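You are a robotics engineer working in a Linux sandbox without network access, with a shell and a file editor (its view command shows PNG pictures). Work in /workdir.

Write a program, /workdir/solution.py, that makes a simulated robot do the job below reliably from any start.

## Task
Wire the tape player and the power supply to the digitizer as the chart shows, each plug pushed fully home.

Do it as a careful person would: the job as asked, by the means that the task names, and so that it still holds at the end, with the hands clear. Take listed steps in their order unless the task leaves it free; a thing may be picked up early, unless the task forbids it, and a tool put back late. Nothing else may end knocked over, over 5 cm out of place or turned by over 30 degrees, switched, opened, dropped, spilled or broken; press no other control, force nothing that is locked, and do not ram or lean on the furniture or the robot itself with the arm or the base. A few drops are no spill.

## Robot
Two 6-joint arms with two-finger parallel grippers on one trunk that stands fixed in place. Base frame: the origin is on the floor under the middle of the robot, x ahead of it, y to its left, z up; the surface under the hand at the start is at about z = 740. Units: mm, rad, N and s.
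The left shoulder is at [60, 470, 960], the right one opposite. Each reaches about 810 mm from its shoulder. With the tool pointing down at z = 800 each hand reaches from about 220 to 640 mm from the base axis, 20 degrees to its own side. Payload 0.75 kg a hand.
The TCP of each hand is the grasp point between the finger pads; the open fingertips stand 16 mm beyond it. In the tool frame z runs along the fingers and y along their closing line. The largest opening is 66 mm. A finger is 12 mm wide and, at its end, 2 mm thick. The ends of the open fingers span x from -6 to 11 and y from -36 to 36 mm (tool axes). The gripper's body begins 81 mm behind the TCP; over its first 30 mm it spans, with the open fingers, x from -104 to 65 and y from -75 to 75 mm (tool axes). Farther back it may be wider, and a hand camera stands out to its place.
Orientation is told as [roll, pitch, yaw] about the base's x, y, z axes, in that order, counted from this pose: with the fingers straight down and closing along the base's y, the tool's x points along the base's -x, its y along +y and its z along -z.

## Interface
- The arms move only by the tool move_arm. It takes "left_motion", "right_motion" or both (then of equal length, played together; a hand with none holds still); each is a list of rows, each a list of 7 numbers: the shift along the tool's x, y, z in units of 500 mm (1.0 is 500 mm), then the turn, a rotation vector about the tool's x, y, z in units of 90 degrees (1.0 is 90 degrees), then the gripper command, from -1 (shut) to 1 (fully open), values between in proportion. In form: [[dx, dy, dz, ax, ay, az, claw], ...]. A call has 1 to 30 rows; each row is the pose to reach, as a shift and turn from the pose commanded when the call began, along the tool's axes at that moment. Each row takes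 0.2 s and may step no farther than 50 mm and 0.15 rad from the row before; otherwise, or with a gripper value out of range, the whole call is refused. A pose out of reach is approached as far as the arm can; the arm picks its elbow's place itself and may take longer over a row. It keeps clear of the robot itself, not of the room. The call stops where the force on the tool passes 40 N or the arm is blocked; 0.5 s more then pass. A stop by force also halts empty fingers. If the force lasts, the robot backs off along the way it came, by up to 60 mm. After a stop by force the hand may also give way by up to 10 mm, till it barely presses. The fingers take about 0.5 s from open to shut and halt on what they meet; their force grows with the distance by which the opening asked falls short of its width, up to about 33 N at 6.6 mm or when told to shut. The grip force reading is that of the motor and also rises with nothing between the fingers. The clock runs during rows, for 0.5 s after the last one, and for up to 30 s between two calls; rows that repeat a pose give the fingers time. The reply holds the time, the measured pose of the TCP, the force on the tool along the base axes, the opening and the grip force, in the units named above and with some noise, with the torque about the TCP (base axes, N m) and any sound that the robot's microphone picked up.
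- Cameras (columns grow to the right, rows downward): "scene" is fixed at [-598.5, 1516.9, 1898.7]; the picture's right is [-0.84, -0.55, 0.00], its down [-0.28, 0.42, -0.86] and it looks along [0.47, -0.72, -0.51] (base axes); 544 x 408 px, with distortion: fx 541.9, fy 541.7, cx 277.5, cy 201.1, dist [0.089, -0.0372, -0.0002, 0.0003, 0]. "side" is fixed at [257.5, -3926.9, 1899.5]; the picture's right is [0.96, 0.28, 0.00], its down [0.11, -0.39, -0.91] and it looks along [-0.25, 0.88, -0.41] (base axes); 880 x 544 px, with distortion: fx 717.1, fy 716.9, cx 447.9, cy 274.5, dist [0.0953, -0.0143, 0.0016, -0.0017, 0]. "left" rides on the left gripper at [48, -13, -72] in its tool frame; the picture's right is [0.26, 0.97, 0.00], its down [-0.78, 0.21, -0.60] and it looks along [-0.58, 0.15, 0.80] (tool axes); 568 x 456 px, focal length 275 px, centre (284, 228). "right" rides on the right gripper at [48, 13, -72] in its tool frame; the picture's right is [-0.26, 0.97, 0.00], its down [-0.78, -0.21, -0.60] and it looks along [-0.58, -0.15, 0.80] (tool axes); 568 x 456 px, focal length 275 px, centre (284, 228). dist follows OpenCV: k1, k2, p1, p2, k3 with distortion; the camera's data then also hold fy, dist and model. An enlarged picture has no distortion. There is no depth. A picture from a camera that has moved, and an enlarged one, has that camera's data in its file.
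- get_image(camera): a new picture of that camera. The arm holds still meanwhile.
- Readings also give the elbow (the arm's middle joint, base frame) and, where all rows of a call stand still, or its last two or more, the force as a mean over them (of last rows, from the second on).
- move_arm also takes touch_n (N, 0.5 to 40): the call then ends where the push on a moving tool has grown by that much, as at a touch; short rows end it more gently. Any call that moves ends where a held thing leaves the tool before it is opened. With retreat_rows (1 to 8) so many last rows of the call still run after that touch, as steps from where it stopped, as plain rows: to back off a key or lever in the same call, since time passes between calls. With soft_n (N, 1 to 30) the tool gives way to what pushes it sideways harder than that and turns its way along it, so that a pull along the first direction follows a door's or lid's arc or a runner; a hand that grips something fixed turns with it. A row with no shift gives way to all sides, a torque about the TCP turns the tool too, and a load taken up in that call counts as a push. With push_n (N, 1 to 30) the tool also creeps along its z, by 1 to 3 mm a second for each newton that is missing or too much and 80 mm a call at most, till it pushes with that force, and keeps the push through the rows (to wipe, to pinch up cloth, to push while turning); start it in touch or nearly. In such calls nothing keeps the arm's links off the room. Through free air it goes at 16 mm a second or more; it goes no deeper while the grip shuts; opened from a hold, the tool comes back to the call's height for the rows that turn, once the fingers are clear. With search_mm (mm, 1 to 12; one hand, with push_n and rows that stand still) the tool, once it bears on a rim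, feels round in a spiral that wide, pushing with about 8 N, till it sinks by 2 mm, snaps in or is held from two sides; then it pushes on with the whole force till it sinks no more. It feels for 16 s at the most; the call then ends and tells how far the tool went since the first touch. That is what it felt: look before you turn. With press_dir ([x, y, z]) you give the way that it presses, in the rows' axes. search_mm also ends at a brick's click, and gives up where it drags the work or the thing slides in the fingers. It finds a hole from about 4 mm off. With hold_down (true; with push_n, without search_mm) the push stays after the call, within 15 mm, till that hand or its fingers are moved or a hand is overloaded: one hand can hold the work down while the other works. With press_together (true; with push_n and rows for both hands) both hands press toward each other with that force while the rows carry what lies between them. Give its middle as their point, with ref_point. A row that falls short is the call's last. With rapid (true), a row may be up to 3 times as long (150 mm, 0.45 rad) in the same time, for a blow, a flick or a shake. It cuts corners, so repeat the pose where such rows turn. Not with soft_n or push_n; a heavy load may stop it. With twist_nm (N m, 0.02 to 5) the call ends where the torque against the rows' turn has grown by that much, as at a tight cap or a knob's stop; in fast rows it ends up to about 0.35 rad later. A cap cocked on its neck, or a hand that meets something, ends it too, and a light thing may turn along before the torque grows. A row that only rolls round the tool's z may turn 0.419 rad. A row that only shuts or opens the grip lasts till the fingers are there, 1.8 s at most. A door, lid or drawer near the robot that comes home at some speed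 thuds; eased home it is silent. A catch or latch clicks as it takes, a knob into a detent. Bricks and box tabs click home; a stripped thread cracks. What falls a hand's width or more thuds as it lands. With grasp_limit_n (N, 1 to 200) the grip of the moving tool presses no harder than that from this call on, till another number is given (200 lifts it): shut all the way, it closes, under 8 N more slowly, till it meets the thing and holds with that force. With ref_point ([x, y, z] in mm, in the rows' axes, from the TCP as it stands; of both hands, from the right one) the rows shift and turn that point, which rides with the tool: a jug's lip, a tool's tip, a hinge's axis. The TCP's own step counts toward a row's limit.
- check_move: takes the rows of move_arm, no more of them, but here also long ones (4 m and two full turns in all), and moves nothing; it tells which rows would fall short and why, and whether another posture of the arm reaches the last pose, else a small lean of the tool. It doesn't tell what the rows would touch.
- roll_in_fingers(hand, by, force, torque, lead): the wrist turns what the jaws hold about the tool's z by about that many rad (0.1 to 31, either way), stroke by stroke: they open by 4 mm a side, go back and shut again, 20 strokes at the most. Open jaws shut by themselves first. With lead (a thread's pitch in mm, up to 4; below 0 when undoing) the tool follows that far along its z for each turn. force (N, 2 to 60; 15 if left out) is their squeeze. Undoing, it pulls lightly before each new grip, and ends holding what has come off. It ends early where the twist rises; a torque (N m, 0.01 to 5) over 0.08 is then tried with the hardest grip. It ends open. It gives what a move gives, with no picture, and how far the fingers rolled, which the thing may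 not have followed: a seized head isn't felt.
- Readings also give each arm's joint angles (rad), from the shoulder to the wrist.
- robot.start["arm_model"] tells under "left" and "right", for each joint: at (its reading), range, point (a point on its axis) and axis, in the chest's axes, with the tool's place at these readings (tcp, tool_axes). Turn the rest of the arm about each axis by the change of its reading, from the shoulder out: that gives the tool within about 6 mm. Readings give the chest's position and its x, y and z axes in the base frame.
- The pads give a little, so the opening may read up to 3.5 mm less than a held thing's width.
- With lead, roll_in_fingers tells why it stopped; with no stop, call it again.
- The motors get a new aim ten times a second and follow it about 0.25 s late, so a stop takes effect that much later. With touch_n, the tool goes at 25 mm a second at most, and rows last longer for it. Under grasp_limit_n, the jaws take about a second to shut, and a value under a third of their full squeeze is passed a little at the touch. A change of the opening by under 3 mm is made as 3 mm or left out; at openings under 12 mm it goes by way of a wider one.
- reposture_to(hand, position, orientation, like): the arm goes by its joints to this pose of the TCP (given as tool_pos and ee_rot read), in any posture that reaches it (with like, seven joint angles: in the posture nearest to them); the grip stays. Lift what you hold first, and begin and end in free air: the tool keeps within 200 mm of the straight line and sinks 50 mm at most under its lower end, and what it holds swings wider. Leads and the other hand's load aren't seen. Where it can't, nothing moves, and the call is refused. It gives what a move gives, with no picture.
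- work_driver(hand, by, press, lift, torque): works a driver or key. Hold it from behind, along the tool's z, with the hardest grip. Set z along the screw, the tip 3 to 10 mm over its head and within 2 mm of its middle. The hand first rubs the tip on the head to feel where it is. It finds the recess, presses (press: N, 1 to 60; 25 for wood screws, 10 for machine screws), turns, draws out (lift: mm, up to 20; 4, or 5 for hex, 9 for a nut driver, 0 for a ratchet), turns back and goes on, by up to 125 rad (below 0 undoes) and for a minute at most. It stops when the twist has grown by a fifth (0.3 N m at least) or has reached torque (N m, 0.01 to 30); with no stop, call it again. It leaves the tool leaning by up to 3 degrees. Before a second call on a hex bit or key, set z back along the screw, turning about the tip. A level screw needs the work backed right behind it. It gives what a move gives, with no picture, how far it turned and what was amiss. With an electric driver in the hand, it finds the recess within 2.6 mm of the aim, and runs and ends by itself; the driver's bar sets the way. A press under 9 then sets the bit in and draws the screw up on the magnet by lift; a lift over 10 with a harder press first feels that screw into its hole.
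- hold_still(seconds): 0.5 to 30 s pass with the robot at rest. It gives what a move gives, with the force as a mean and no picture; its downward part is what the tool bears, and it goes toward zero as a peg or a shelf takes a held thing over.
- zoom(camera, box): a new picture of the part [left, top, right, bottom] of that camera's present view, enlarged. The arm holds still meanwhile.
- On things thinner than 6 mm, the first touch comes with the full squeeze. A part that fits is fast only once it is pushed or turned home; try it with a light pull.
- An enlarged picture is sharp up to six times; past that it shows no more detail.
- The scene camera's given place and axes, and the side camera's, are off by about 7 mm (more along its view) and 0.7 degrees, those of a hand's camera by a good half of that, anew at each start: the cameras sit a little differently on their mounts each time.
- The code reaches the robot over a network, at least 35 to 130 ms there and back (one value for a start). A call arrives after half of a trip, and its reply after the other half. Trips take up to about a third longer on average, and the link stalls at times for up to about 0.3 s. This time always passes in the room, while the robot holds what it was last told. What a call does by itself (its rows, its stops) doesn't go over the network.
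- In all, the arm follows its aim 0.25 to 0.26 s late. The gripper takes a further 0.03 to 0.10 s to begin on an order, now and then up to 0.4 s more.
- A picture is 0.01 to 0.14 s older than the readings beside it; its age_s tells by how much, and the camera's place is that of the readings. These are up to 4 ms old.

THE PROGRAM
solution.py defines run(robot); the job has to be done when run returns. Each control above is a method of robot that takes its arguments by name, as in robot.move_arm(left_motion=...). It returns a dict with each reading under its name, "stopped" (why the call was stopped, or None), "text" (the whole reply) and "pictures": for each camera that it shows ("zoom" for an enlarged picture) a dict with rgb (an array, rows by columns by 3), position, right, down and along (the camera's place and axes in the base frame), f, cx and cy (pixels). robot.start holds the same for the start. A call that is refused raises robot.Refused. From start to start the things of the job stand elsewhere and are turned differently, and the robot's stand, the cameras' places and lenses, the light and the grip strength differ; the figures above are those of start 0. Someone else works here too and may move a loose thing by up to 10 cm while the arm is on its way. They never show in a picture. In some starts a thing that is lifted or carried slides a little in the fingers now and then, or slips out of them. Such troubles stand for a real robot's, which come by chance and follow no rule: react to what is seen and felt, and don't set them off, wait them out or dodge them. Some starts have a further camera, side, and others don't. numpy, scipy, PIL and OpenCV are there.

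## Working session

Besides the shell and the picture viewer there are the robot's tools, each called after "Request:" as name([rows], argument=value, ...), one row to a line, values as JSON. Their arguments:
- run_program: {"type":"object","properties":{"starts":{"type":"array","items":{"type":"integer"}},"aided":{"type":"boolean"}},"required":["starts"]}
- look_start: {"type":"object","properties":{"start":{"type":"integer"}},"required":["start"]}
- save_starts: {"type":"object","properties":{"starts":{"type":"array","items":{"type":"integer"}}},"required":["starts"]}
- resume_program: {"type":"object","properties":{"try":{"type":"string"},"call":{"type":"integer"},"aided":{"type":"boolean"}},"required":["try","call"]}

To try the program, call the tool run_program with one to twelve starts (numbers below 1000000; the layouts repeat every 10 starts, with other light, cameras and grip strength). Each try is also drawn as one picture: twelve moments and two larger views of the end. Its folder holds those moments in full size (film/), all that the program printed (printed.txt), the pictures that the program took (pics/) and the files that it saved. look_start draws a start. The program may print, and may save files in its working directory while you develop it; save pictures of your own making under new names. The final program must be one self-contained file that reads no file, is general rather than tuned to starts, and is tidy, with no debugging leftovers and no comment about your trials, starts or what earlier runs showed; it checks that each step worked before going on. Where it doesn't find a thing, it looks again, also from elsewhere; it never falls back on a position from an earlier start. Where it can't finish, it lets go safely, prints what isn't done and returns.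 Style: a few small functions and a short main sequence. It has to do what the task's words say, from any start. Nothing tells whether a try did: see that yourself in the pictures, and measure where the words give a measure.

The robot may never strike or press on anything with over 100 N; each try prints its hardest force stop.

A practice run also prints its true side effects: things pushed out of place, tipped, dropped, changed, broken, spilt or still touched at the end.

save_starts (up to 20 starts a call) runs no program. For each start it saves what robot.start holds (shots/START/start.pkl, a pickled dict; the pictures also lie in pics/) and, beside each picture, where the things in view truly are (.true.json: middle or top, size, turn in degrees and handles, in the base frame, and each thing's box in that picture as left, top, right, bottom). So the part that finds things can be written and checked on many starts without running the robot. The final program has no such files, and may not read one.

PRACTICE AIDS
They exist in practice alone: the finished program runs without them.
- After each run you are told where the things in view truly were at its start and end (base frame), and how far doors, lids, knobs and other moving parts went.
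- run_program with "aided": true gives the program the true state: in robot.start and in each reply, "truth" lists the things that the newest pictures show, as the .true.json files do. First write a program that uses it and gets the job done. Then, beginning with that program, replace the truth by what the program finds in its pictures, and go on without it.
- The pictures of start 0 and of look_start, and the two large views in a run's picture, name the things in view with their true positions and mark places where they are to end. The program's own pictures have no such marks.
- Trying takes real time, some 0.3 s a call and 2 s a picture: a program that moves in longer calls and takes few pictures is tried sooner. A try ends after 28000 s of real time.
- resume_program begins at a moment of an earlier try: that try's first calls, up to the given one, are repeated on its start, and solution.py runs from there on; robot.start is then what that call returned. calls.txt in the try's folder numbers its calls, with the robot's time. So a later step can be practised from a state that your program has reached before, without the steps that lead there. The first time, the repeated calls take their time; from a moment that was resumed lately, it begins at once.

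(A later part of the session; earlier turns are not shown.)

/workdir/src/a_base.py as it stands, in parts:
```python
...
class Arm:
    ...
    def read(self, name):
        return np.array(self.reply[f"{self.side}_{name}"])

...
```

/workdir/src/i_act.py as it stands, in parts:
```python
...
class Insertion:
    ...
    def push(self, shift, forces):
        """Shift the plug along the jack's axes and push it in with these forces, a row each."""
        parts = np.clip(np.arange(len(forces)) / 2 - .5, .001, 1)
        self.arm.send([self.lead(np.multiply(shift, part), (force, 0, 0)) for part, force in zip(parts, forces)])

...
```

Request:
run_program(starts=[30,31,32,33,34,35,36,37,38,39,48,28])

```text
start 30: the program ran to its end; ended at 626 s after 420 calls; force stops 0; side effects: none; picture: runs/038_start30/film.png
truly, at the start (base frame, mm): yellow lead middle [413.0, 141.0, 743.0]; yellow plug middle [440.0, 353.0, 746.0], turned -7.0 degrees; yellow plug middle [384.0, -71.0, 746.0], turned 172.0 degrees; white lead middle [366.0, 146.0, 743.0]; white plug middle [393.0, 388.0, 746.0], turned -7.0 degrees; white plug middle [328.0, -94.0, 747.0], turned 173.0 degrees; red lead middle [339.0, 120.0, 743.0]; red plug middle [309.0, 402.0, 746.0], turned 11.0 degrees; red plug middle [369.0, -163.0, 746.0], turned 12.0 degrees; black lead middle [435.0, -137.0, 743.0]; black plug middle [423.0, 55.0, 746.0], turned -179.0 degrees; black plug middle [447.0, -328.0, 746.0], turned 174.0 degrees; digitizer middle [559.0, -67.0, 777.0], turned -88.0 degrees; power supply middle [576.0, -305.0, 777.0], turned -106.0 degrees; tape player middle [619.0, 282.0, 785.0], turned -83.0 degrees
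truly, at the end (base frame, mm): yellow lead middle [395.0, 150.0, 753.0]; yellow plug middle [428.0, 341.0, 747.0], turned -33.0 degrees; yellow plug middle [507.0, 24.0, 785.0], turned -100.0 degrees; white lead middle [393.0, 140.0, 749.0]; white plug middle [390.0, 375.0, 747.0], turned -7.0 degrees; white plug middle [502.0, -21.0, 785.0], turned -102.0 degrees; red lead middle [359.0, 131.0, 747.0]; red plug middle [309.0, 405.0, 747.0], turned 7.0 degrees; red plug middle [497.0, -66.0, 784.0], turned -113.0 degrees; black lead middle [442.0, -133.0, 743.0]; black plug middle [418.0, 57.0, 747.0], turned -172.0 degrees; black plug middle [447.0, -324.0, 747.0], turned 172.0 degrees; power supply middle [576.0, -305.0, 777.0], turned -106.0 degrees; digitizer middle [581.0, -61.0, 777.0], turned -97.0 degrees; wiring chart middle [776.0, -153.0, 882.0], turned -89.0 degrees
cut short

start 31: the program crashed; ended at 622 s after 484 calls; force stops 0; side effects: vt yellow lead a is still touched; picture: runs/038_start31/film.png
truly, at the start (base frame, mm): yellow lead middle [436.0, 22.0, 743.0]; yellow plug middle [456.0, 222.0, 746.0], turned 14.0 degrees; yellow plug middle [362.0, -175.0, 746.0], turned 163.0 degrees; white lead middle [403.0, 86.0, 743.0]; white plug middle [366.0, 324.0, 746.0], turned -174.0 degrees; white plug middle [436.0, -151.0, 746.0], turned -3.0 degrees; red lead middle [322.0, -81.0, 743.0]; red plug middle [381.0, 197.0, 747.0], turned -152.0 degrees; red plug middle [264.0, -359.0, 746.0], turned -8.0 degrees; black lead middle [352.0, -91.0, 743.0]; black plug middle [434.0, 68.0, 747.0], turned -57.0 degrees; black plug middle [331.0, -278.0, 746.0], turned 174.0 degrees; tape player middle [614.0, 219.0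, 785.0], turned -91.0 degrees; digitizer middle [563.0, -119.0, 777.0], turned -94.0 degrees; power supply middle [514.0, -343.0, 777.0], turned -118.0 degrees
truly, at the end (base frame, mm): yellow lead middle [392.0, 19.0, 765.0]; yellow plug middle [465.0, 101.0, 785.0], turned -91.0 degrees; yellow plug middle [501.0, -56.0, 785.0], turned -87.0 degrees; white lead middle [391.0, 67.0, 750.0]; white plug middle [365.0, 305.0, 747.0], turned 18.0 degrees; white plug middle [503.0, -101.0, 785.0], turned 94.0 degrees; red lead middle [343.0, -40.0, 750.0]; red plug middle [386.0, 197.0, 747.0], turned 162.0 degrees; red plug middle [505.0, -146.0, 785.0], turned -106.0 degrees; black lead middle [382.0, -219.0, 766.0]; black plug middle [504.0, -210.0, 785.0], turned -91.0 degrees; black plug middle [440.0, -304.0, 786.0], turned -114.0 degrees; tape player middle [614.0, 219.0, 785.0], turned -91.0 degrees; digitizer middle [587.0, -126.0, 777.0], turned -87.0 degrees; power supply middle [515.0, -343.0, 777.0], turned -118.0 degrees
lf.follow(path, stride)
    ~~~~~~~~~~~^^^^^^^^^^^^^^
  File "solution.py", line 224, in follow
    self.send(np.transpose([np.interp(way, length, angles) for angles in fine.T]))
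    ~~~~~~~~~^^^^^^^^^^^^^^^^^^^^^^^^^^^^^^^^^^^^^^^^^^^^^^^^^^^^^^^^^^^^^^^^^^^^^
  File "solution.py", line 215, in send
    self.call(self.robot.move_arm, aims[-1], **{f"{self.side}_motion": np.array(rows).tolist()})
    ~~~~~~~~~^^^^^^^^^^^^^^^^^^^^^^^^^^^^^^^^^^^^^^^^^^^^^^^^^^^^^^^^^^^^^^^^^^^^^^^^^^^^^^^^^^^
  File "solution.py", line 193, in call
    self.reply = control(**arguments)
                 ~~~~~~~^^^^^^^^^^^^^
  File "solution.py", line 1894, in call
    if o.get("clock", 0) > globals().get("_LIMIT", 1600): raise _Late()
                                                          ^^^^^^^^^^^^^
<run_path>._Late

During handling of the above exception, another exception occurred:

Traceback (most recent call last):
  File "solution.py", line 1908, in run
    _run(_Spy(robot))
    ~~~~^^^^^^^^^^^^^
  File "solution.py", line 1850, in run
    wire_all(cell)
    ~~~~~~~~^^^^^^
  File "solution.py", line 1830, in wire_all
    advance(cell)
    ~~~~~~~^^^^^^
  File "solution.py", line 1815, in advance
    next_step(cell)
    ~~~~~~~~~^^^^^^
  File "solution.py", line 1796, in next_step
    step(cell, *arguments)
    ~~~~^^^^^^^^^^^^^^^^^^
  File "solution.py", line 1711, in wire
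    with carrying(cell, arm, plug.colour, held):
         ~~~~~~~~^^^^^^^^^^^^^^^^^^^^^^^^^^^^^^
  File "solution.py", line 1687, in carrying
    lay_down(cell, arm, colour, held)
    ~~~~~~~~^^^^^^^^^^^^^^^^^^^^^^^^^
  File "solution.py", line 1439, in lay_down
    place, q = way_to_lay(cell, arm, colour, held)
               ~~~~~~~~~~^^^^^^^^^^^^^^^^^^^^^^^^^
  File "solution.py", line 1336, in way_to_lay
    ways, options = ways_to_insert(cell, cell.next_box(colour), colour), []
                                         ~~~~~~~~~~~~~^^^^^^^^
  File "solution.py", line 905, in next_box
    return min(self.open_boxes(colour), key=lambda box: box is not self.digitizer)
ValueError: min() iterable argument is empty

start 32: the program ran to its end; ended at 625 s after 518 calls; force stops 1, the hardest at 40 N; side effects: vt yellow lead b is still touched; picture: runs/038_start32/film.png
truly, at the start (base frame, mm): yellow lead middle [388.0, -55.0, 743.0]; yellow plug middle [534.0, 101.0, 746.0], turned -49.0 degrees; yellow plug middle [245.0, -215.0, 746.0], turned 137.0 degrees; white lead middle [418.0, 74.0, 743.0]; white plug middle [621.0, 209.0, 747.0], turned -63.0 degrees; white plug middle [215.0, -60.0, 746.0], turned 124.0 degrees; red lead middle [486.0, 96.0, 743.0]; red plug middle [667.0, 316.0, 746.0], turned -36.0 degrees; red plug middle [306.0, -123.0, 746.0], turned -33.0 degrees; black lead middle [370.0, -141.0, 743.0]; black plug middle [534.0, -58.0, 746.0], turned -79.0 degrees; black plug middle [241.0, -280.0, 746.0], turned 143.0 degrees; digitizer middle [477.0, -202.0, 777.0], turned -130.0 degrees; power supply middle [351.0, -370.0, 777.0], turned -132.0 degrees
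truly, at the end (base frame, mm): yellow lead middle [457.0, -8.0, 761.0]; yellow plug middle [542.0, 115.0, 747.0], turned -79.0 degrees; yellow plug middle [548.0, -148.0, 793.0], turned -148.0 degrees; white lead middle [416.0, 77.0, 743.0]; white plug middle [621.0, 210.0, 747.0], turned -56.0 degrees; white plug middle [214.0, -60.0, 747.0], turned 128.0 degrees; red lead middle [486.0, 96.0, 743.0]; red plug middle [667.0, 315.0, 747.0], turned -34.0 degrees; red plug middle [304.0, -122.0, 747.0], turned -30.0 degrees; black lead middle [370.0, -141.0, 743.0]; black plug middle [534.0, -58.0, 746.0], turned -79.0 degrees; black plug middle [241.0, -280.0, 746.0], turned 143.0 degrees; digitizer middle [516.0, -259.0, 780.0], turned -156.0 degrees; tape player middle [760.0, -11.0, 785.0], turned -130.0 degrees; power supply middle [351.0, -370.0, 777.0], turned -133.0 degrees; wiring chart middle [546.0, -492.0, 882.0], turned -137.0 degrees
cut short

start 33: the program ran to its end; ended at 625 s after 401 calls; force stops 0; side effects: none; picture: runs/038_start33/film.png
truly, at the start (base frame, mm): yellow lead middle [551.0, 146.0, 746.0]; yellow plug middle [716.0, 274.0, 746.0], turned -48.0 degrees; yellow plug middle [353.0, 88.0, 748.0], turned 105.0 degrees; white lead middle [413.0, 109.0, 743.0]; white plug middle [624.0, 232.0, 747.0], turned -71.0 degrees; white plug middle [205.0, -19.0, 746.0], turned 123.0 degrees; red lead middle [469.0, 135.0, 744.0]; red plug middle [688.0, 313.0, 746.0], turned 131.0 degrees; red plug middle [274.0, -64.0, 746.0], turned -31.0 degrees; black lead middle [361.0, 22.0, 744.0]; black plug middle [452.0, 189.0, 746.0], turned 143.0 degrees; black plug middle [281.0, -151.0, 746.0], turned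 -27.0 degrees; power supply middle [326.0, -291.0, 777.0], turned -143.0 degrees; digitizer middle [496.0, -163.0, 777.0], turned -130.0 degrees
truly, at the end (base frame, mm): yellow lead middle [512.0, 101.0, 753.0]; yellow plug middle [665.0, 231.0, 747.0], turned -63.0 degrees; yellow plug middle [496.0, -71.0, 784.0], turned -132.0 degrees; white lead middle [413.0, 109.0, 743.0]; white plug middle [624.0, 232.0, 747.0], turned -65.0 degrees; white plug middle [205.0, -20.0, 747.0], turned 124.0 degrees; red lead middle [475.0, 126.0, 743.0]; red plug middle [687.0, 314.0, 747.0], turned -41.0 degrees; red plug middle [270.0, -70.0, 747.0], turned 132.0 degrees; black lead middle [341.0, -72.0, 754.0]; black plug middle [391.0, -184.0, 784.0], turned 25.0 degrees; black plug middle [281.0, -143.0, 747.0], turned 0.0 degrees; digitizer middle [507.0, -186.0, 777.0], turned -134.0 degrees; power supply middle [326.0, -291.0, 777.0], turned -143.0 degrees; tape player middle [792.0, 26.0, 785.0], turned -127.0 degrees; wiring chart middle [531.0, -434.0, 882.0], turned -140.0 degrees
cut short

start 34: the program ran to its end; ended at 627 s after 408 calls; force stops 0; side effects: vt yellow lead b is still touched; vt yellow lead b does not stay where it was left; picture: runs/038_start34/film.png
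truly, at the start (base frame, mm): yellow lead middle [523.0, 97.0, 743.0]; yellow plug middle [660.0, 259.0, 746.0], turned -37.0 degrees; yellow plug middle [356.0, -36.0, 746.0], turned 122.0 degrees; white lead middle [384.0, 144.0, 743.0]; white plug middle [549.0, 323.0, 746.0], turned -42.0 degrees; white plug middle [218.0, -35.0, 746.0], turned 137.0 degrees; red lead middle [469.0, 89.0, 743.0]; red plug middle [633.0, 320.0, 746.0], turned -31.0 degrees; red plug middle [292.0, -133.0, 746.0], turned -34.0 degrees; black lead middle [412.0, -81.0, 743.0]; black plug middle [577.0, 16.0, 746.0], turned 117.0 degrees; black plug middle [245.0, -176.0, 746.0], turned 103.0 degrees; digitizer middle [459.0, -216.0, 777.0], turned -131.0 degrees; power supply middle [286.0, -384.0, 777.0], turned -149.0 degrees
truly, at the end (base frame, mm): yellow lead middle [371.0, 119.0, 753.0]; yellow plug middle [553.0, 177.0, 747.0], turned -54.0 degrees; yellow plug middle [330.0, 28.0, 787.0], turned 81.0 degrees; white lead middle [381.0, 147.0, 743.0]; white plug middle [550.0, 323.0, 747.0], turned -19.0 degrees; white plug middle [217.0, -33.0, 747.0], turned 145.0 degrees; red lead middle [416.0, 8.0, 750.0]; red plug middle [574.0, 237.0, 747.0], turned -39.0 degrees; red plug middle [398.0, -218.0, 785.0], turned -117.0 degrees; black lead middle [238.0, -223.0, 755.0]; black plug middle [364.0, -272.0, 785.0], turned -119.0 degrees; black plug middle [219.0, -317.0, 746.0], turned -123.0 degrees; power supply middle [286.0, -384.0, 777.0], turned -149.0 degrees; digitizer middle [479.0, -240.0, 777.0], turned -116.0 degrees; wiring chart middle [511.0, -465.0, 882.0], turned -142.0 degrees; tape player middle [753.0, -41.0, 785.0], turned -134.0 degrees
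cut short

start 35: the program ran to its end; ended at 621 s after 324 calls; force stops 0; side effects: vt yellow lead is still touched; vt red lead is still touched; picture: runs/038_start35/film.png
truly, at the start (base frame, mm): yellow lead middle [547.0, 111.0, 743.0]; yellow plug middle [719.0, 237.0, 746.0], turned -50.0 degrees; yellow plug middle [363.0, 1.0, 746.0], turned 117.0 degrees; white lead middle [470.0, 170.0, 743.0]; white plug middle [638.0, 347.0, 746.0], turned -30.0 degrees; white plug middle [302.0, -7.0, 746.0], turned 134.0 degrees; red lead middle [446.0, 97.0, 743.0]; red plug middle [649.0, 296.0, 746.0], turned -42.0 degrees; red plug middle [242.0, -101.0, 746.0], turned -42.0 degrees; black lead middle [431.0, -18.0, 743.0]; black plug middle [595.0, 81.0, 746.0], turned -56.0 degrees; black plug middle [270.0, -123.0, 746.0], turned 127.0 degrees; digitizer middle [502.0, -199.0, 777.0], turned -138.0 degrees; power supply middle [382.0, -386.0, 777.0], turned -151.0 degrees
truly, at the end (base frame, mm): yellow lead middle [549.0, 149.0, 744.0]; yellow plug middle [722.0, 242.0, 747.0], turned -41.0 degrees; yellow plug middle [351.0, 100.0, 747.0], turned 130.0 degrees; white lead middle [475.0, 102.0, 755.0]; white plug middle [599.0, 302.0, 747.0], turned -44.0 degrees; white plug middle [470.0, -117.0, 785.0], turned -141.0 degrees; red lead middle [438.0, 95.0, 757.0]; red plug middle [619.0, 269.0, 747.0], turned -60.0 degrees; red plug middle [437.0, -148.0, 785.0], turned -139.0 degrees; black lead middle [431.0, -18.0, 743.0]; black plug middle [595.0, 81.0, 746.0], turned -56.0 degrees; black plug middle [270.0, -123.0, 746.0], turned 127.0 degrees; power supply middle [382.0, -386.0, 777.0], turned -151.0 degrees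; digitizer middle [503.0, -199.0, 777.0], turned -138.0 degrees; tape player middle [741.0, 35.0, 785.0], turned -135.0 degrees
cut short

start 36: the program ran to its end; ended at 621 s after 427 calls; force stops 0; side effects: vt yellow lead a is still touched; picture: runs/038_start36/film.png
truly, at the start (base frame, mm): yellow lead middle [419.0, 92.0, 744.0]; yellow plug middle [415.0, 302.0, 746.0], turned 11.0 degrees; yellow plug middle [419.0, -120.0, 746.0], turned -175.0 degrees; white lead middle [367.0, 211.0, 744.0]; white plug middle [434.0, 445.0, 746.0], turned 167.0 degrees; white plug middle [314.0, -27.0, 746.0], turned -13.0 degrees; red lead middle [423.0, 122.0, 743.0]; red plug middle [350.0, 396.0, 746.0], turned -173.0 degrees; red plug middle [486.0, -153.0, 746.0], turned 0.0 degrees; black lead middle [439.0, -47.0, 743.0]; black plug middle [460.0, 144.0, 746.0], turned 179.0 degrees; black plug middle [433.0, -237.0, 746.0], turned -172.0 degrees; power supply middle [554.0, -305.0, 777.0], turned -115.0 degrees; digitizer middle [605.0, -76.0, 777.0], turned -82.0 degrees; tape player middle [624.0, 257.0, 785.0], turned -88.0 degrees
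truly, at the end (base frame, mm): yellow lead middle [398.0, 4.0, 761.0]; yellow plug middle [394.0, 176.0, 777.0], turned -16.0 degrees; yellow plug middle [517.0, -13.0, 785.0], turned -86.0 degrees; white lead middle [396.0, 51.0, 751.0]; white plug middle [398.0, 278.0, 747.0], turned 172.0 degrees; white plug middle [523.0, -57.0, 785.0], turned 98.0 degrees; red lead middle [399.0, 81.0, 748.0]; red plug middle [359.0, 355.0, 747.0], turned 14.0 degrees; red plug middle [529.0, -101.0, 785.0], turned 98.0 degrees; black lead middle [455.0, -148.0, 774.0]; black plug middle [534.0, -166.0, 786.0], turned 110.0 degrees; black plug middle [487.0, -267.0, 783.0], turned -121.0 degrees; tape player middle [624.0, 257.0, 785.0], turned -88.0 degrees; digitizer middle [608.0, -76.0, 777.0], turned -83.0 degrees; power supply middle [566.0, -309.0, 777.0], turned -117.0 degrees
cut short

start 37: the program ran to its end; ended at 628 s after 426 calls; force stops 0; side effects: vt black lead b is still touched; picture: runs/038_start37/film.png
truly, at the start (base frame, mm): yellow lead middle [478.0, 220.0, 743.0]; yellow plug middle [459.0, 433.0, 746.0], turned 5.0 degrees; yellow plug middle [495.0, 7.0, 746.0], turned -176.0 degrees; white lead middle [307.0, -21.0, 743.0]; white plug middle [316.0, 223.0, 746.0], turned -2.0 degrees; white plug middle [296.0, -265.0, 746.0], turned 177.0 degrees; red lead middle [423.0, 87.0, 743.0]; red plug middle [429.0, 369.0, 746.0], turned 176.0 degrees; red plug middle [475.0, -185.0, 746.0], turned 25.0 degrees; black lead middle [399.0, -123.0, 743.0]; black plug middle [427.0, 67.0, 746.0], turned 172.0 degrees; black plug middle [371.0, -312.0, 746.0], turned -1.0 degrees; digitizer middle [600.0, -69.0,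 777.0], turned -88.0 degrees; power supply middle [583.0, -289.0, 777.0], turned -91.0 degrees
truly, at the end (base frame, mm): yellow lead middle [467.0, 60.0, 750.0]; yellow plug middle [517.0, 1.0, 785.0], turned -84.0 degrees; yellow plug middle [502.0, -18.0, 748.0], turned 35.0 degrees; white lead middle [338.0, 50.0, 752.0]; white plug middle [320.0, 251.0, 747.0], turned -20.0 degrees; white plug middle [518.0, -44.0, 785.0], turned -92.0 degrees; red lead middle [396.0, 70.0, 750.0]; red plug middle [423.0, 334.0, 747.0], turned -7.0 degrees; red plug middle [522.0, -89.0, 785.0], turned 96.0 degrees; black lead middle [393.0, -165.0, 765.0]; black plug middle [522.0, -154.0, 785.0], turned 2.0 degrees; black plug middle [404.0, -289.0, 790.0], turned -137.0 degrees; power supply middle [583.0, -289.0, 777.0], turned -91.0 degrees; digitizer middle [603.0, -70.0, 777.0], turned -87.0 degrees; wiring chart middle [839.0, -192.0, 882.0], turned -85.0 degrees
cut short

start 38: the program ran to its end; ended at 622 s after 469 calls; force stops 0; side effects: none; picture: runs/038_start38/film.png
truly, at the start (base frame, mm): yellow lead middle [447.0, -150.0, 743.0]; yellow plug middle [570.0, 25.0, 746.0], turned -35.0 degrees; yellow plug middle [323.0, -325.0, 746.0], turned 144.0 degrees; white lead middle [449.0, 35.0, 744.0]; white plug middle [588.0, 235.0, 746.0], turned -36.0 degrees; white plug middle [300.0, -156.0, 746.0], turned 136.0 degrees; red lead middle [409.0, -26.0, 743.0]; red plug middle [588.0, 179.0, 746.0], turned 157.0 degrees; red plug middle [205.0, -219.0, 746.0], turned -40.0 degrees; black lead middle [384.0, -175.0, 743.0]; black plug middle [508.0, -29.0, 746.0], turned 137.0 degrees; black plug middle [260.0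, -321.0, 746.0], turned 129.0 degrees; digitizer middle [492.0, -325.0, 777.0], turned -141.0 degrees; power supply middle [349.0, -464.0, 777.0], turned -134.0 degrees; wiring chart middle [573.0, -569.0, 882.0], turned -134.0 degrees
truly, at the end (base frame, mm): yellow lead middle [356.0, -239.0, 753.0]; yellow plug middle [359.0, -359.0, 747.0], turned -111.0 degrees; yellow plug middle [513.0, -243.0, 785.0], turned -136.0 degrees; white lead middle [463.0, -52.0, 755.0]; white plug middle [546.0, 173.0, 747.0], turned -29.0 degrees; white plug middle [482.0, -275.0, 785.0], turned -135.0 degrees; red lead middle [455.0, -62.0, 751.0]; red plug middle [587.0, 181.0, 747.0], turned -24.0 degrees; red plug middle [450.0, -307.0, 785.0], turned -137.0 degrees; black lead middle [284.0, -267.0, 754.0]; black plug middle [401.0, -348.0, 784.0], turned -125.0 degrees; black plug middle [232.0, -364.0, 747.0], turned -156.0 degrees; power supply middle [349.0, -464.0, 777.0], turned -134.0 degrees; digitizer middle [520.0, -354.0, 777.0], turned -134.0 degrees; wiring chart middle [573.0, -569.0, 882.0], turned -134.0 degrees
cut short

start 39: the program ran to its end; ended at 628 s after 622 calls; force stops 0; side effects: vt black lead a is still touched; picture: runs/038_start39/film.png
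truly, at the start (base frame, mm): yellow lead middle [418.0, 174.0, 743.0]; yellow plug middle [445.0, 386.0, 746.0], turned -5.0 degrees; yellow plug middle [389.0, -37.0, 746.0], turned 172.0 degrees; white lead middle [408.0, 19.0, 744.0]; white plug middle [361.0, 249.0, 746.0], turned 33.0 degrees; white plug middle [384.0, -222.0, 746.0], turned 175.0 degrees; red lead middle [320.0, 38.0, 743.0]; red plug middle [346.0, 321.0, 746.0], turned -1.0 degrees; red plug middle [293.0, -245.0, 746.0], turned -1.0 degrees; black lead middle [424.0, -126.0, 743.0]; black plug middle [459.0, 63.0, 746.0], turned 166.0 degrees; black plug middle [388.0, -314.0, 746.0], turned 162.0 degrees; tape player middle [632.0, 264.0, 785.0], turned -91.0 degrees; digitizer middle [595.0, -70.0, 777.0], turned -90.0 degrees; power supply middle [544.0, -271.0, 777.0], turned -89.0 degrees
truly, at the end (base frame, mm): yellow lead middle [342.0, 159.0, 743.0]; yellow plug middle [431.0, 336.0, 747.0], turned -16.0 degrees; yellow plug middle [361.0, 28.0, 747.0], turned -94.0 degrees; white lead middle [396.0, 18.0, 745.0]; white plug middle [352.0, 255.0, 747.0], turned 16.0 degrees; white plug middle [373.0, -221.0, 747.0], turned 165.0 degrees; red lead middle [320.0, 38.0, 743.0]; red plug middle [346.0, 321.0, 747.0], turned -2.0 degrees; red plug middle [293.0, -245.0, 747.0], turned 5.0 degrees; black lead middle [256.0, -288.0, 759.0]; black plug middle [327.0, -262.0, 782.0], turned -175.0 degrees; black plug middle [381.0, -337.0, 747.0], turned -101.0 degrees; power supply middle [544.0, -271.0, 777.0], turned -89.0 degrees; digitizer middle [666.0, -84.0, 777.0], turned -99.0 degrees
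cut short

start 48: the program ran to its end; ended at 624 s after 534 calls; force stops 0; side effects: vt white lead b is still touched; picture: runs/038_start48/film.png
truly, at the start (base frame, mm): yellow lead middle [447.0, -150.0, 743.0]; yellow plug middle [570.0, 25.0, 746.0], turned -35.0 degrees; yellow plug middle [323.0, -325.0, 746.0], turned 144.0 degrees; white lead middle [449.0, 35.0, 744.0]; white plug middle [588.0, 236.0, 746.0], turned -36.0 degrees; white plug middle [300.0, -156.0, 746.0], turned 136.0 degrees; red lead middle [409.0, -26.0, 743.0]; red plug middle [588.0, 180.0, 746.0], turned 157.0 degrees; red plug middle [206.0, -219.0, 746.0], turned -40.0 degrees; black lead middle [384.0, -175.0, 743.0]; black plug middle [508.0, -29.0, 746.0], turned 137.0 degrees; black plug middle [260.0, -321.0, 746.0], turned 129.0 degrees; digitizer middle [492.0, -324.0, 777.0], turned -141.0 degrees; power supply middle [349.0, -464.0, 777.0], turned -134.0 degrees
truly, at the end (base frame, mm): yellow lead middle [453.0, -111.0, 758.0]; yellow plug middle [549.0, 11.0, 747.0], turned -76.0 degrees; yellow plug middle [538.0, -236.0, 794.0], turned -141.0 degrees; white lead middle [502.0, -26.0, 761.0]; white plug middle [572.0, 203.0, 747.0], turned -12.0 degrees; white plug middle [496.0, -251.0, 796.0], turned -143.0 degrees; red lead middle [409.0, -26.0, 743.0]; red plug middle [588.0, 180.0, 747.0], turned 153.0 degrees; red plug middle [205.0, -219.0, 747.0], turned -36.0 degrees; black lead middle [358.0, -195.0, 760.0]; black plug middle [397.0, -300.0, 794.0], turned 112.0 degrees; black plug middle [255.0, -265.0, 747.0], turned 161.0 degrees; digitizer middle [505.0, -342.0, 782.0], turned -154.0 degrees; power supply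 middle [349.0, -465.0, 777.0], turned -135.0 degrees; tape player middle [771.0, -120.0, 785.0], turned -139.0 degrees; wiring chart middle [577.0, -576.0, 882.0], turned -136.0 degrees
cut short

start 28: the program ran to its end; ended at 627 s after 410 calls; force stops 0; side effects: vt digitizer was pushed out of place; vt red lead b is still touched; picture: runs/038_start28/film.png
truly, at the start (base frame, mm): yellow lead middle [447.0, -150.0, 743.0]; yellow plug middle [570.0, 25.0, 746.0], turned -35.0 degrees; yellow plug middle [323.0, -325.0, 746.0], turned 144.0 degrees; white lead middle [449.0, 35.0, 744.0]; white plug middle [588.0, 235.0, 746.0], turned -36.0 degrees; white plug middle [300.0, -156.0, 746.0], turned 136.0 degrees; red lead middle [409.0, -26.0, 743.0]; red plug middle [588.0, 179.0, 746.0], turned 157.0 degrees; red plug middle [205.0, -219.0, 746.0], turned -40.0 degrees; black lead middle [384.0, -175.0, 743.0]; black plug middle [508.0, -29.0, 746.0], turned 137.0 degrees; black plug middle [260.0, -321.0, 746.0], turned 129.0 degrees; digitizer middle [492.0, -325.0, 777.0], turned -141.0 degrees; power supply middle [349.0, -464.0, 777.0], turned -134.0 degrees
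truly, at the end (base frame, mm): yellow lead middle [425.0, -3.0, 758.0]; yellow plug middle [574.0, 23.0, 747.0], turned -40.0 degrees; yellow plug middle [409.0, -60.0, 785.0], turned -151.0 degrees; white lead middle [422.0, 53.0, 754.0]; white plug middle [558.0, 193.0, 747.0], turned -11.0 degrees; white plug middle [370.0, -82.0, 786.0], turned -151.0 degrees; red lead middle [418.0, 27.0, 753.0]; red plug middle [581.0, 182.0, 747.0], turned -19.0 degrees; red plug middle [330.0, -102.0, 787.0], turned -151.0 degrees; black lead middle [380.0, -179.0, 743.0]; black plug middle [497.0, -26.0, 747.0], turned -27.0 degrees; black plug middle [256.0, -325.0, 747.0], turned 131.0 degrees; digitizer middle [384.0, -168.0, 779.0], turned -150.0 degrees; power supply middle [348.0, -464.0, 777.0], turned -134.0 degrees; tape player middle [771.0, -120.0, 785.0], turned -139.0 degrees
cut short
```

```bash
cd /workdir; cat > dev/st2.py <<'EOF'
"st2.py RUNPREFIX: per stroke: final force, steps, shove, result"
import sys,re,glob
num=lambda s:[float(x) for x in re.findall(r'-?\d+\.?\d*(?:e-?\d+)?',s)]
for d in sorted(glob.glob(f'runs/{sys.argv[1]}_*')):
    T=open(d+'/notes.txt').read(); out=d[-2:]+':'
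    for m in re.finditer(r'\[(\d+)\] (JOB|AGAIN|push|TROUBLE|steady|!!)(.*(?:\n   .*)*)',T):
        k,r=m[2],m[3]
        if k in('JOB','AGAIN'): out+=f" |{m[1]}{k[0]} {r.split()[0][0]}{'t' if 'tape' in r else 's' if 'supply' in r else 'd'}{'L' if 'left' in r else 'R'}"
        elif k=='steady': out+=' H'
        elif k=='push':
            L=r.split('\n'); b=[num(l.split('box')[1])[0] for l in L if 'box' in l]
            out+=f" {'+' if 'True' in L[0] else '-'}F{num(L[0])[0]:.0f}n{len(L)-1}s{b[-1] if b else 0:.0f}"
        else: out+=' !'+r[:28].strip() if k=='TROUBLE' else ''
    print(out)
EOF
python3 dev/st2.py 038
```

```text
28: |116J ydR -F9n17s16 -F7n14s20 |208A ydR +F12n28s14 |289J bdR !the black plug does not lie |293J wdR +F13n17s1 |353J bdR !the black plug does not lie |357J rdR
30: |88J ydL -F9n29s17 +F9n32s9 |221J wdR +F10n21s6 |294J bdR !the black plug does not lie |298J rdR +F12n15s0 |419J bdR
31: |99J ydR +F12n19s3 |159J bdR -F8n22s16 +F10n31s12 |280J wdR +F14n25s5 |348J rdR +F13n16s0 |406J bsR +F12n16s0 |454J ytL
32: |117J ydR -F8n29s21 -F5n27s16 |242A ydR -F6n28s17 -F9n27s17 |349A ydR -F11n29s16 -F3n25s16 |448A ydR -F8n33s16
33: |109J ydL !the yellow plug does not li |114J bdL +F15n17s4 |173J wdL !the fingers shut to 0.0 mm |236J ydL -F12n32s15 -F12n32s15 |385A ydR
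34: |96J bdR !the black plug did not go i |131J bdR -F7n22s16 -F7n16s17 |268J rdR +F13n26s10 |364J ydL
35: |111J ydL !the fingers shut to 0.0 mm |140J wdL +F12n10s0 |199J rdR +F13n16s0 |275J bdR !the fingers did not get dow |297J ydL !the yellow plug does not li
36: |84J ydR +F11n21s3 |153J wdR +F15n23s-0 |220J bdR !the fingers did not get dow |241J rdR +F14n13s-1 |298J bdR +F11n11s1 |347J bsR +F4n25s14 |412J wtL !the white plug does not lie |419J ytL
37: |122J bdR +F11n15s4 |203J wdR +F11n16s1 |270J rdR +F16n29s0 |350J ydL +F12n15s-0 |404J bsR
38: |94J ydR +F10n22s6 |157J bdR -F8n25s15 -F7n34s16 |288A bdR +F8n17s10 |325J wdR +F11n23s8 |402J rdR +F9n18s3 |466J bsR
39: |98J ydL -F12n39s17 -F8n33s15 |251A ydL -F11n42s16 -F7n28s15 |390A ydL -F7n22s16 !the yellow plug did not go |449J bdR -F6n11s19 -F9n25s16 |544A bdR -F6n22s16
48: |91J bdR +F10n15s2 |154J ydR -F8n42s17 -F6n22s15 |295A ydR -F8n30s16 -F6n39s17 |419A ydR +F10n35s15 |482J wdR
```

```bash
cd /workdir && show(){ python3 - "$@" <<'EOF'
import sys,re
T=open(f'/workdir/runs/{sys.argv[1]}/notes.txt').read()
P=re.findall(r'\[\d+\] push.*(?:\n   .*)*',T)
for k in sys.argv[2:]: print(re.sub(r' +',' ',P[int(k)]))
EOF
}; declare -f show > dev/show.sh; show 038_start32 0 1; show 038_start31 1; show 038_start39 0; show 038_start48 1
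```

```text
[186] push 7.5 0.7 9.8 False 
 F4.0 [0. 0.3] d4.0 e[0. 0.3] R3 SEEN [ 4.1 -0.3 -0.1] ang [0.2 0. ] box [-0.3 0.1 -0.2] 
 F4.0 [0. 0.3] d4.5 e[ 0. -1.4] R5 
 F4.0 [ 0. -0.8] d4.8 e[-0. -1.3] R5 SEEN [ 5. -0.3 -0.1] ang [ 0.3 -1.4] box [ 0.2 0. -0.3] 
 F4.0 [ 0. -1.3] d5.1 e[ 0.1 -0.4] R5 
 F6.0 [ 0. -1.3] d8.3 e[ 0.1 -0.4] R5 SEEN [ 8.3 -0.3 -0.2] ang [ 0. -1.2] box [ 0. 0.1 -0.3] 
 F6.0 [ 0. -1.6] d8.7 e[-0. -0.6] R6 
 F6.0 [ 0. -1.9] d8.8 e[0.1 0.1] R6 
 F8.0 [ 0. -1.9] d9.2 e[0.2 0.3] R9 SEEN [ 9.1 -0.3 -0.2] ang [ 0.1 -0. ] box [-0.3 -0. -0.3] 
 F8.0 [ 0. -1.9] d9.6 e[-0.1 0.2] R8 
 F8.0 [ 0. -1.9] d9.8 e[-0. -0.7] R10 
 F8.0 [ 0. -2.3] d10.2 e[-0.1 -0. ] R10 SEEN [10.1 -0.4 -0.3] ang [0.2 0.5] box [ 0. 0.1 -0.3] 
 F8.0 [ 0. -2.3] d10.2 e[0.3 0.5] R10 
 F8.0 [ 0. -2.1] d10.2 e[0.2 0.8] R9 
 F8.0 [ 0. -1.6] d10.3 e[0. 0.9] R9 
 F8.0 [ 0. -1.] d12.2 e[-1.1 -1.1] R8 SEEN [10.5 -0.3 -0.3] ang [ 0.8 -1.2] box [ 1.6 1.3 -0.7] 
 F6.0 [ 0.1 -1.4] d11.8 e[-0.7 -0.1] R7 SEEN [ 9.6 -0.6 -0.6] ang [ 0.3 -1.7] box [ 3.4 2.4 -1.1] 
 F4.0 [ 0.1 -2. ] d9.5 e[0.2 0.3] R5 
 F6.0 [ 0.1 -2. ] d9.5 e[0.1 0.4] R7 
 F8.0 [ 0.1 -1.9] d9.5 e[0.2 0.4] R9 
 F8.7 [ 0.1 -1.8] d9.6 e[0.2 0.4] R9 
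 F9.4 [ 0.1 -1.7] d9.8 e[0.1 0.4] R11 
 F10.1 [ 0.1 -1.6] d10.0 e[0.2 0.5] R11 
 F10.8 [ 0.1 -1.4] d11.1 e[-0.2 -0.1] R11 SEEN [10.4 -0.4 -0.3] ang [ 0.1 -0.6] box [ 3.7 2.5 -1.2] 
 F10.8 [ 0.1 -1.4] d10.7 e[-0.2 0.3] R12 
 F11.5 [ 0.1 -1.4] d11.5 e[-0.1 0.5] R13 SEEN [10.6 -0.4 -0.2] ang [0.6 0.4] box [ 4.1 2.8 -1.5] 
 F11.5 [ 0.1 -1.4] d18.3 e[-1. -0.8] R9 SEEN [10.3 -0.3 -0.1] ang [ 1.6 -0.7] box [11.5 3.8 -3. ] 
 F9.5 [ 0.7 -1.5] d13.5 e[-0.4 -0. ] R9 SEEN [10.2 -0.3 -0.2] ang [ 1. -1.1] box [14.5 4.4 -3.7] 
 F7.5 [ 1. -1.8] d10.6 e[-0.4 -0.5] R8 
 F9.5 [ 0.9 -2. ] d16.8 e[-1.9 -1.4] R9 SEEN [ 9.8 -0.1 -0. ] ang [ 1.5 -2.4] box [21.3 5.8 -5.5]
[235] push 4.7 0.7 8.68 False 
 F4.0 [0. 0.3] d7.0 e[0.1 0.7] R8 
 F4.0 [0. 0.7] d7.0 e[0. 0.6] R7 
 F4.0 [0. 1.] d7.1 e[0.1 0.5] R8 
 F6.0 [0. 1.3] d7.5 e[-0.1 0.4] R7 
 F8.0 [0. 1.4] d13.8 e[-2.4 -2.4] R6 SEEN [7.8 0. 0.8] ang [ 2. -1.6] box [ 5.1 2.8 -1.3] 
 F6.0 [0.8 0.8] d10.7 e[-1.4 -0.9] R4 SEEN [ 8. -0.1 0.5] ang [ 1. -2.3] box [ 8.2 4.4 -2.2] 
 F4.0 [ 1. -0.2] d7.9 e[-0.2 -0.8] R3 
 F4.0 [ 1. -0.7] d8.1 e[-0.5 0.3] R3 
 F4.0 [ 0.8 -0.7] d8.0 e[-0.5 0.4] R8 
 F4.0 [ 0.6 -0.6] d8.0 e[-0.5 0.4] R7 
 F4.0 [ 0.4 -0.5] d8.0 e[-0.2 0.4] R8 
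 F6.0 [ 0.4 -0.4] d8.0 e[0.1 0.4] R11 
 F8.0 [ 0.4 -0.3] d9.6 e[-0.6 -0.6] R7 SEEN [ 8.2 -0.1 0.2] ang [ 0.1 -2.5] box [ 9.7 4.9 -2.6] 
 F6.0 [ 0.4 -1.3] d8.2 e[-0.2 -0.8] R8 
 F6.0 [ 0.4 -1.8] d8.3 e[0.2 0.7] R9 
 F6.0 [ 0.4 -1.4] d8.5 e[0.1 0.6] R6 
 F6.0 [ 0.4 -1.1] d8.6 e[-0.2 0.2] R7 
 F8.0 [ 0.4 -1.1] d9.0 e[-0.2 -0.1] R12 SEEN [ 8.2 -0.1 0.2] ang [ 0.1 -1. ] box [10.2 5.1 -2.9] 
 F8.0 [ 0.4 -1.4] d8.4 e[-0.1 -0.8] R8 
 F8.0 [ 0.4 -1.9] d8.6 e[-0.5 0.2] R8 
 F8.7 [ 0.2 -1.9] d8.8 e[-0.4 0.5] R12 
 F8.7 [ 0.1 -1.7] d9.6 e[-0.4 0.2] R12 SEEN [ 8.5 -0.1 0.2] ang [0.3 0.2] box [11.2 5.5 -3.1] 
 F8.7 [ 0.1 -1.7] d10.3 e[-0.5 -1. ] R6 SEEN [ 8.7 -0.1 0.4] ang [ 0.7 -0.7] box [12.8 6.1 -3.5] 
 F6.7 [ 0.2 -1.8] d8.7 e[-0.2 -0.1] R6 
 F8.7 [ 0.2 -1.8] d9.0 e[-0.5 1. ] R9 
 F8.7 [ 0. -1.1] d10.3 e[-0.2 0.6] R13 SEEN [ 9. -0.3 0.1] ang [ 0.5 -0.3] box [14.1 6.5 -4. ] 
 F6.7 [ 0. -1.1] d10.5 e[-0. -0.9] R7 SEEN [ 8.7 -0.2 0.3] ang [ 0.5 -0.8] box [15.7 6.5 -4.2]
[218] push 7.85 1.17 6.57 False 
 F4.0 [0. 0.] d4.0 e[ 0.2 -0. ] R8 SEEN [ 3.8 -0.1 -0.1] ang [0.4 0.4] box [ 0.2 -0.1 0.1] 
 F4.0 [0. 0.] d4.4 e[-0.1 0.3] R11 
 F4.0 [0. 0.] d4.5 e[-0.1 0.3] R10 SEEN [ 4.6 -0.3 -0.5] ang [-0.1 -0. ] box [-0.1 0.2 0.1] 
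 F4.0 [0. 0.] d5.3 e[-0. 0.] R13 SEEN [ 5.7 -0.6 -0.9] ang [-0.4 0. ] box [0. 0.1 0. ] 
 F4.0 [0. 0.] d5.7 e[-0.1 0. ] R5 
 F6.0 [0. 0.] d6.6 e[ 0.1 -0.1] R15 SEEN [ 6.9 -0.4 -1. ] ang [ 0.2 -0. ] box [-0.2 -0. -0. ] 
 F6.0 [0. 0.] d7.4 e[-0.1 0.1] R15 
 F6.0 [0. 0.] d7.5 e[-0.2 0. ] R14 
 F8.0 [0. 0.] d7.5 e[-0.2 0. ] R15 
 F9.2 [0. 0.] d7.6 e[-0.1 -0. ] R18 SEEN [ 7.4 -0.4 -0.9] ang [-0.4 -0.2] box [-0. -0.1 0.2] 
 F9.2 [0. 0.] d7.9 e[-0.2 -0. ] R8 
 F9.2 [0. 0.] d8.4 e[ 0.2 -0.2] R17 SEEN [ 7.7 -0.4 -0.9] ang [-0. -0.4] box [ 0.7 -0.3 0.3] 
 F9.2 [0. 0.] d7.8 e[ 0. -0.2] R15 
 F10.3 [0. 0.] d8.1 e[ 0.1 -0. ] R19 
 F11.5 [0. 0.] d9.3 e[1. 0.1] R16 SEEN [ 6.9 0.1 -0.2] ang [0. 0.2] box [ 3.3 -1.7 0.5] 
 F9.5 [0. 0.] d8.1 e[ 0.5 -0.1] R17 SEEN [ 6.9 0.1 -0.2] ang [-0.2 0.4] box [ 4.5 -2.2 0.9] 
 F7.5 [0. 0.] d7.0 e[0. 0.1] R13 
 F9.5 [0. 0.] d7.9 e[0.6 0.3] R18 SEEN [ 7.8 -0. -0.7] ang [0.1 0.2] box [ 4.6 -2.5 1.1] 
 F9.5 [0. 0.] d7.9 e[0.1 0.1] R18 
 F10.7 [0. 0.] d8.1 e[0.2 0.1] R20 
 F11.8 [0. 0.] d13.3 e[3.7 0.1] R14 SEEN [ 7.8 -0.2 -0.7] ang [-1.6 -0.1] box [ 9.9 -6. 2.6] 
 F9.8 [-0.4 0. ] d12.4 e[ 2. -0.2] R-0 SEEN [ 6.6 1. -1. ] ang [-1.8 0.2] box [16.3 -9.4 4.3]
[174] push 12.04 0.77 9.49 False 
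 F4.0 [0. 0.] d3.9 e[-0.1 -0.2] R13 
 F4.0 [0. 0.] d4.0 e[-0.1 -0.2] R13 
 F6.0 [0. 0.] d4.4 e[-0.5 -0.4] R16 SEEN [4.3 0.1 0.1] ang [-0.6 -1.2] box [-0.2 0.2 0.2] 
 F6.0 [-0. -0.3] d6.1 e[-0.6 -0.3] R12 SEEN [6.6 0.2 0.1] ang [-0.5 -1. ] box [-0.6 0.4 0.2] 
 F6.0 [-0. -0.6] d7.4 e[-0. -0.7] R14 SEEN [7.1 0.1 0.1] ang [-0.5 -1. ] box [-0.2 0.3 0.2] 
 F6.0 [-0. -0.8] d7.3 e[-0.4 -0.6] R16 
 F6.0 [-0.1 -1.1] d7.6 e[-0.3 -0.4] R16 
 F8.0 [-0.1 -1.2] d7.9 e[-0.1 -0.4] R19 SEEN [7.8 0.1 0.1] ang [-0.4 -1.3] box [-0.3 0.2 0.2] 
 F8.0 [-0.1 -1.6] d7.9 e[-0.2 -0.6] R17 
 F8.0 [-0.1 -1.9] d8.0 e[-0.1 -0.6] R17 
 F8.0 [-0.1 -2.2] d8.2 e[-0.2 -0.5] R18 
 F8.8 [-0.1 -2.4] d8.5 e[-0.2 -0.6] R17 SEEN [8.2 0. 0.1] ang [-0.2 -1.3] box [-0. 0.4 0.1] 
 F8.8 [-0.1 -2.8] d8.3 e[-0.1 -0.7] R19 
 F8.8 [-0.1 -3.3] d8.6 e[-0.2 -0.6] R13 
 F8.8 [-0.1 -3.6] d8.6 e[-0. -0.5] R21 
 F9.5 [-0.1 -3.8] d8.7 e[ 0.1 -0.5] R19 
 F10.3 [-0.1 -4. ] d8.8 e[-0.1 -0.5] R16 
 F11.1 [-0.1 -4.3] d9.0 e[-0.2 -0.3] R22 SEEN [8.9 0.1 0. ] ang [ 0. -0.8] box [0.1 0.6 0.2] 
 F11.1 [-0.1 -4.4] d9.2 e[0.2 0.1] R25 
 F11.9 [-0.1 -4.4] d9.2 e[ 0.1 -0.1] R15 
 F12.6 [-0.1 -4.4] d9.3 e[0.1 0. ] R20 
 F13.4 [-0.1 -4.4] d9.4 e[0. 0.1] R18 
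 F14.2 [-0.1 -4.4] d9.3 e[-0.1 -0. ] R25 
 F15.0 [-0.1 -4.4] d10.1 e[-0.7 0.2] R25 SEEN [9.3 0.1 0.1] ang [-0.1 0.3] box [ 0.7 1.2 -0. ] 
 F15.0 [-0.1 -4.4] d9.8 e[-0.1 0.2] R20 
 F15.0 [-0.1 -4.4] d10.0 e[-0.4 0.1] R24 SEEN [9.3 0.1 0.2] ang [-0.2 0.7] box [ 1.4 1.4 -0.1] 
 F15.0 [-0.1 -4.4] d9.3 e[-0.2 0.3] R24 
 F15.7 [-0.1 -4.3] d10.1 e[-0.6 0.5] R20 SEEN [9.2 0.1 0.3] ang [-0. 0.9] box [ 2.2 1.9 -0.5] 
 F15.7 [-0.1 -4.2] d9.9 e[-0.5 0.5] R18 
 F15.7 [-0.3 -4. ] d10.4 e[-0.8 0.5] R24 SEEN [9.2 0.1 0.3] ang [0.1 0.9] box [ 3.3 2.7 -0.7] 
 F13.7 [-0.3 -3.8] d9.5 e[0.1 0.5] R15 
 F14.5 [-0.3 -3.6] d9.5 e[0. 0.4] R16 
 F15.3 [-0.3 -3.5] d9.7 e[-0.3 0.5] R25 
 F15.3 [-0.3 -3.3] d10.4 e[-0.6 0.7] R23 SEEN [9.6 0.3 0.2] ang [0.3 1.6] box [ 4.4 3. -1.1] 
 F13.3 [-0.3 -2.7] d10.2 e[-0.6 0.4] R21 
 F13.3 [-0.6 -2.6] d10.6 e[-0.6 0.6] R24 SEEN [9.4 0.1 0.3] ang [0.2 1.1] box [ 5.4 3.9 -1.4] 
 F13.3 [-0.6 -2.4] d9.4 e[0.1 0.6] R24 
 F14.0 [-0.6 -2.1] d10.2 e[-0.4 0.5] R26 SEEN [9.4 0.1 0.2] ang [0.5 0.7] box [ 6.1 4.4 -1.7] 
 F14.0 [-0.6 -2. ] d19.8 e[-6.4 -1.3] R4 SEEN [9.5 0.3 0.3] ang [ 2.5 -0.6] box [16.6 10.4 -4.9]
[240] push 8.4 0.7 9.83 False 
 F4.0 [0. 0.] d3.6 e[-0.2 -0.1] R5 
 F4.0 [0. 0.] d3.9 e[ 0.2 -0.1] R5 SEEN [ 4.1 -0.2 0.2] ang [ 0.1 -0.4] box [-0.4 -0.1 -0. ] 
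 F4.0 [0. 0.] d4.5 e[ 0.1 -0. ] R6 
 F4.0 [0. 0.] d4.6 e[ 0. -0.1] R5 
 F6.0 [0. 0.] d7.6 e[-0.1 -0.1] R6 SEEN [ 7.4 -0.2 0.1] ang [-0. -0.5] box [-0.3 -0. 0. ] 
 F6.0 [0. 0.] d7.8 e[-0.1 -0.2] R7 
 F8.0 [0. 0.] d8.3 e[-0.1 -0.4] R10 SEEN [ 8.1 -0.1 0.2] ang [-0. -0.4] box [-0.1 0. 0.1] 
 F8.0 [0. 0.] d8.3 e[ 0.1 -0.1] R9 
 F8.7 [0. 0.] d8.5 e[ 0. -0.] R11 
 F9.4 [0. 0.] d10.1 e[-0.5 -0.3] R11 SEEN [ 9.1 -0.2 -0.1] ang [ 0.6 -0.9] box [ 0.8 0.8 -0.4] 
 F9.4 [ 0. -0.2] d9.5 e[ 0.1 -0.6] R11 
 F9.4 [ 0. -0.5] d9.9 e[-0.1 -0.7] R11 SEEN [ 9.1 -0.2 0. ] ang [ 0.5 -1.1] box [ 1.5 1. -0.6] 
 F9.4 [ 0. -0.8] d9.5 e[ 0.1 -0.6] R11 
 F9.4 [ 0. -1.1] d9.8 e[ 0.2 -0.5] R11 SEEN [ 9. -0.2 0.1] ang [ 0.4 -1.2] box [ 2.4 1. -0.7] 
 F9.4 [ 0. -1.5] d9.9 e[-0.6 -0.5] R10 SEEN [ 9.3 -0.2 0.1] ang [ 0.3 -0.8] box [ 3. 1.7 -0.9] 
 F9.4 [ 0. -1.6] d10.4 e[-0.6 -0.3] R11 SEEN [ 9.1 -0.1 0.2] ang [ 0.3 -0.5] box [ 4.3 2.3 -1.3] 
 F7.4 [ 0. -1.6] d9.2 e[-0. -0.2] R10 
 F9.4 [ 0. -1.6] d9.2 e[ 0. -0.1] R12 
 F10.1 [ 0. -1.6] d9.3 e[ 0. -0.] R11 
 F10.8 [ 0. -1.6] d12.4 e[-0.4 -0.4] R11 SEEN [ 9.4 -0.1 0.1] ang [ 1.2 -0.8] box [ 7. 3.1 -2. ] 
 F8.8 [ 0.4 -1.7] d10.8 e[-0.1 -1. ] R9 SEEN [ 9.5 -0.1 0.2] ang [ 1.2 -1.2] box [ 8.6 3.5 -2.4] 
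 F6.8 [ 0.7 -2.1] d9.9 e[ 0.1 -0.8] R9 
 F6.8 [ 0.7 -2.6] d9.8 e[ 0.1 -0.7] R9 
 F6.8 [ 0.7 -3. ] d9.9 e[ 0.1 -0.7] R8 
 F6.8 [ 0.7 -3.4] d9.9 e[-0.1 -0.7] R9 
 F6.8 [ 0.7 -3.9] d9.9 e[-0.2 -0.8] R8 
 F6.8 [ 0.7 -4.3] d9.9 e[-0. -0.4] R9 
 F8.8 [ 0.7 -4.4] d9.9 e[-0.1 0.1] R11 
 F9.5 [ 0.7 -4.4] d12.2 e[-0.9 -0.4] R8 SEEN [ 9.8 -0.1 -0. ] ang [ 0.6 -1.2] box [10.9 4.4 -3.1] 
 F7.5 [ 0.7 -4.8] d10.1 e[-0.4 0.1] R9 
 F9.5 [ 0.6 -4.8] d10.2 e[-0.3 0.2] R9 
 F10.2 [ 0.6 -4.8] d11.3 e[-0.4 -0.5] R10 SEEN [ 9.7 -0.2 0.1] ang [ 0.4 -0.8] box [12.4 4.9 -3.4] 
 F8.2 [ 0.6 -4.9] d10.5 e[-0.5 -0.7] R9 SEEN [ 9.6 -0.1 0.2] ang [ 0.5 -1. ] box [13.4 5.4 -3.7] 
 F8.2 [ 0.6 -5.1] d9.7 e[-0.1 0.4] R11 
 F8.9 [ 0.6 -5. ] d9.7 e[0.2 0.5] R10 
 F9.6 [ 0.6 -4.8] d10.0 e[-0.1 0.2] R10 
 F10.3 [ 0.6 -4.8] d11.1 e[-0. 0.2] R12 SEEN [ 9.6 -0.2 0.1] ang [ 0.7 -0.2] box [14.6 5.6 -4. ] 
 F8.3 [ 0.7 -4.8] d10.2 e[-0.2 -0.4] R10 
 F8.3 [ 0.7 -4.9] d10.2 e[-0.4 -0.2] R10 
 F9.0 [ 0.5 -4.9] d10.2 e[-0.4 -0.2] R11 
 F9.7 [ 0.4 -4.9] d10.2 e[-0.2 -0.1] R13 
 F10.4 [ 0.4 -4.9] d12.1 e[-0.7 -0. ] R12 SEEN [ 9.8 -0.2 0. ] ang [ 0.6 -0.1] box [16.8 6.3 -4.6]
```

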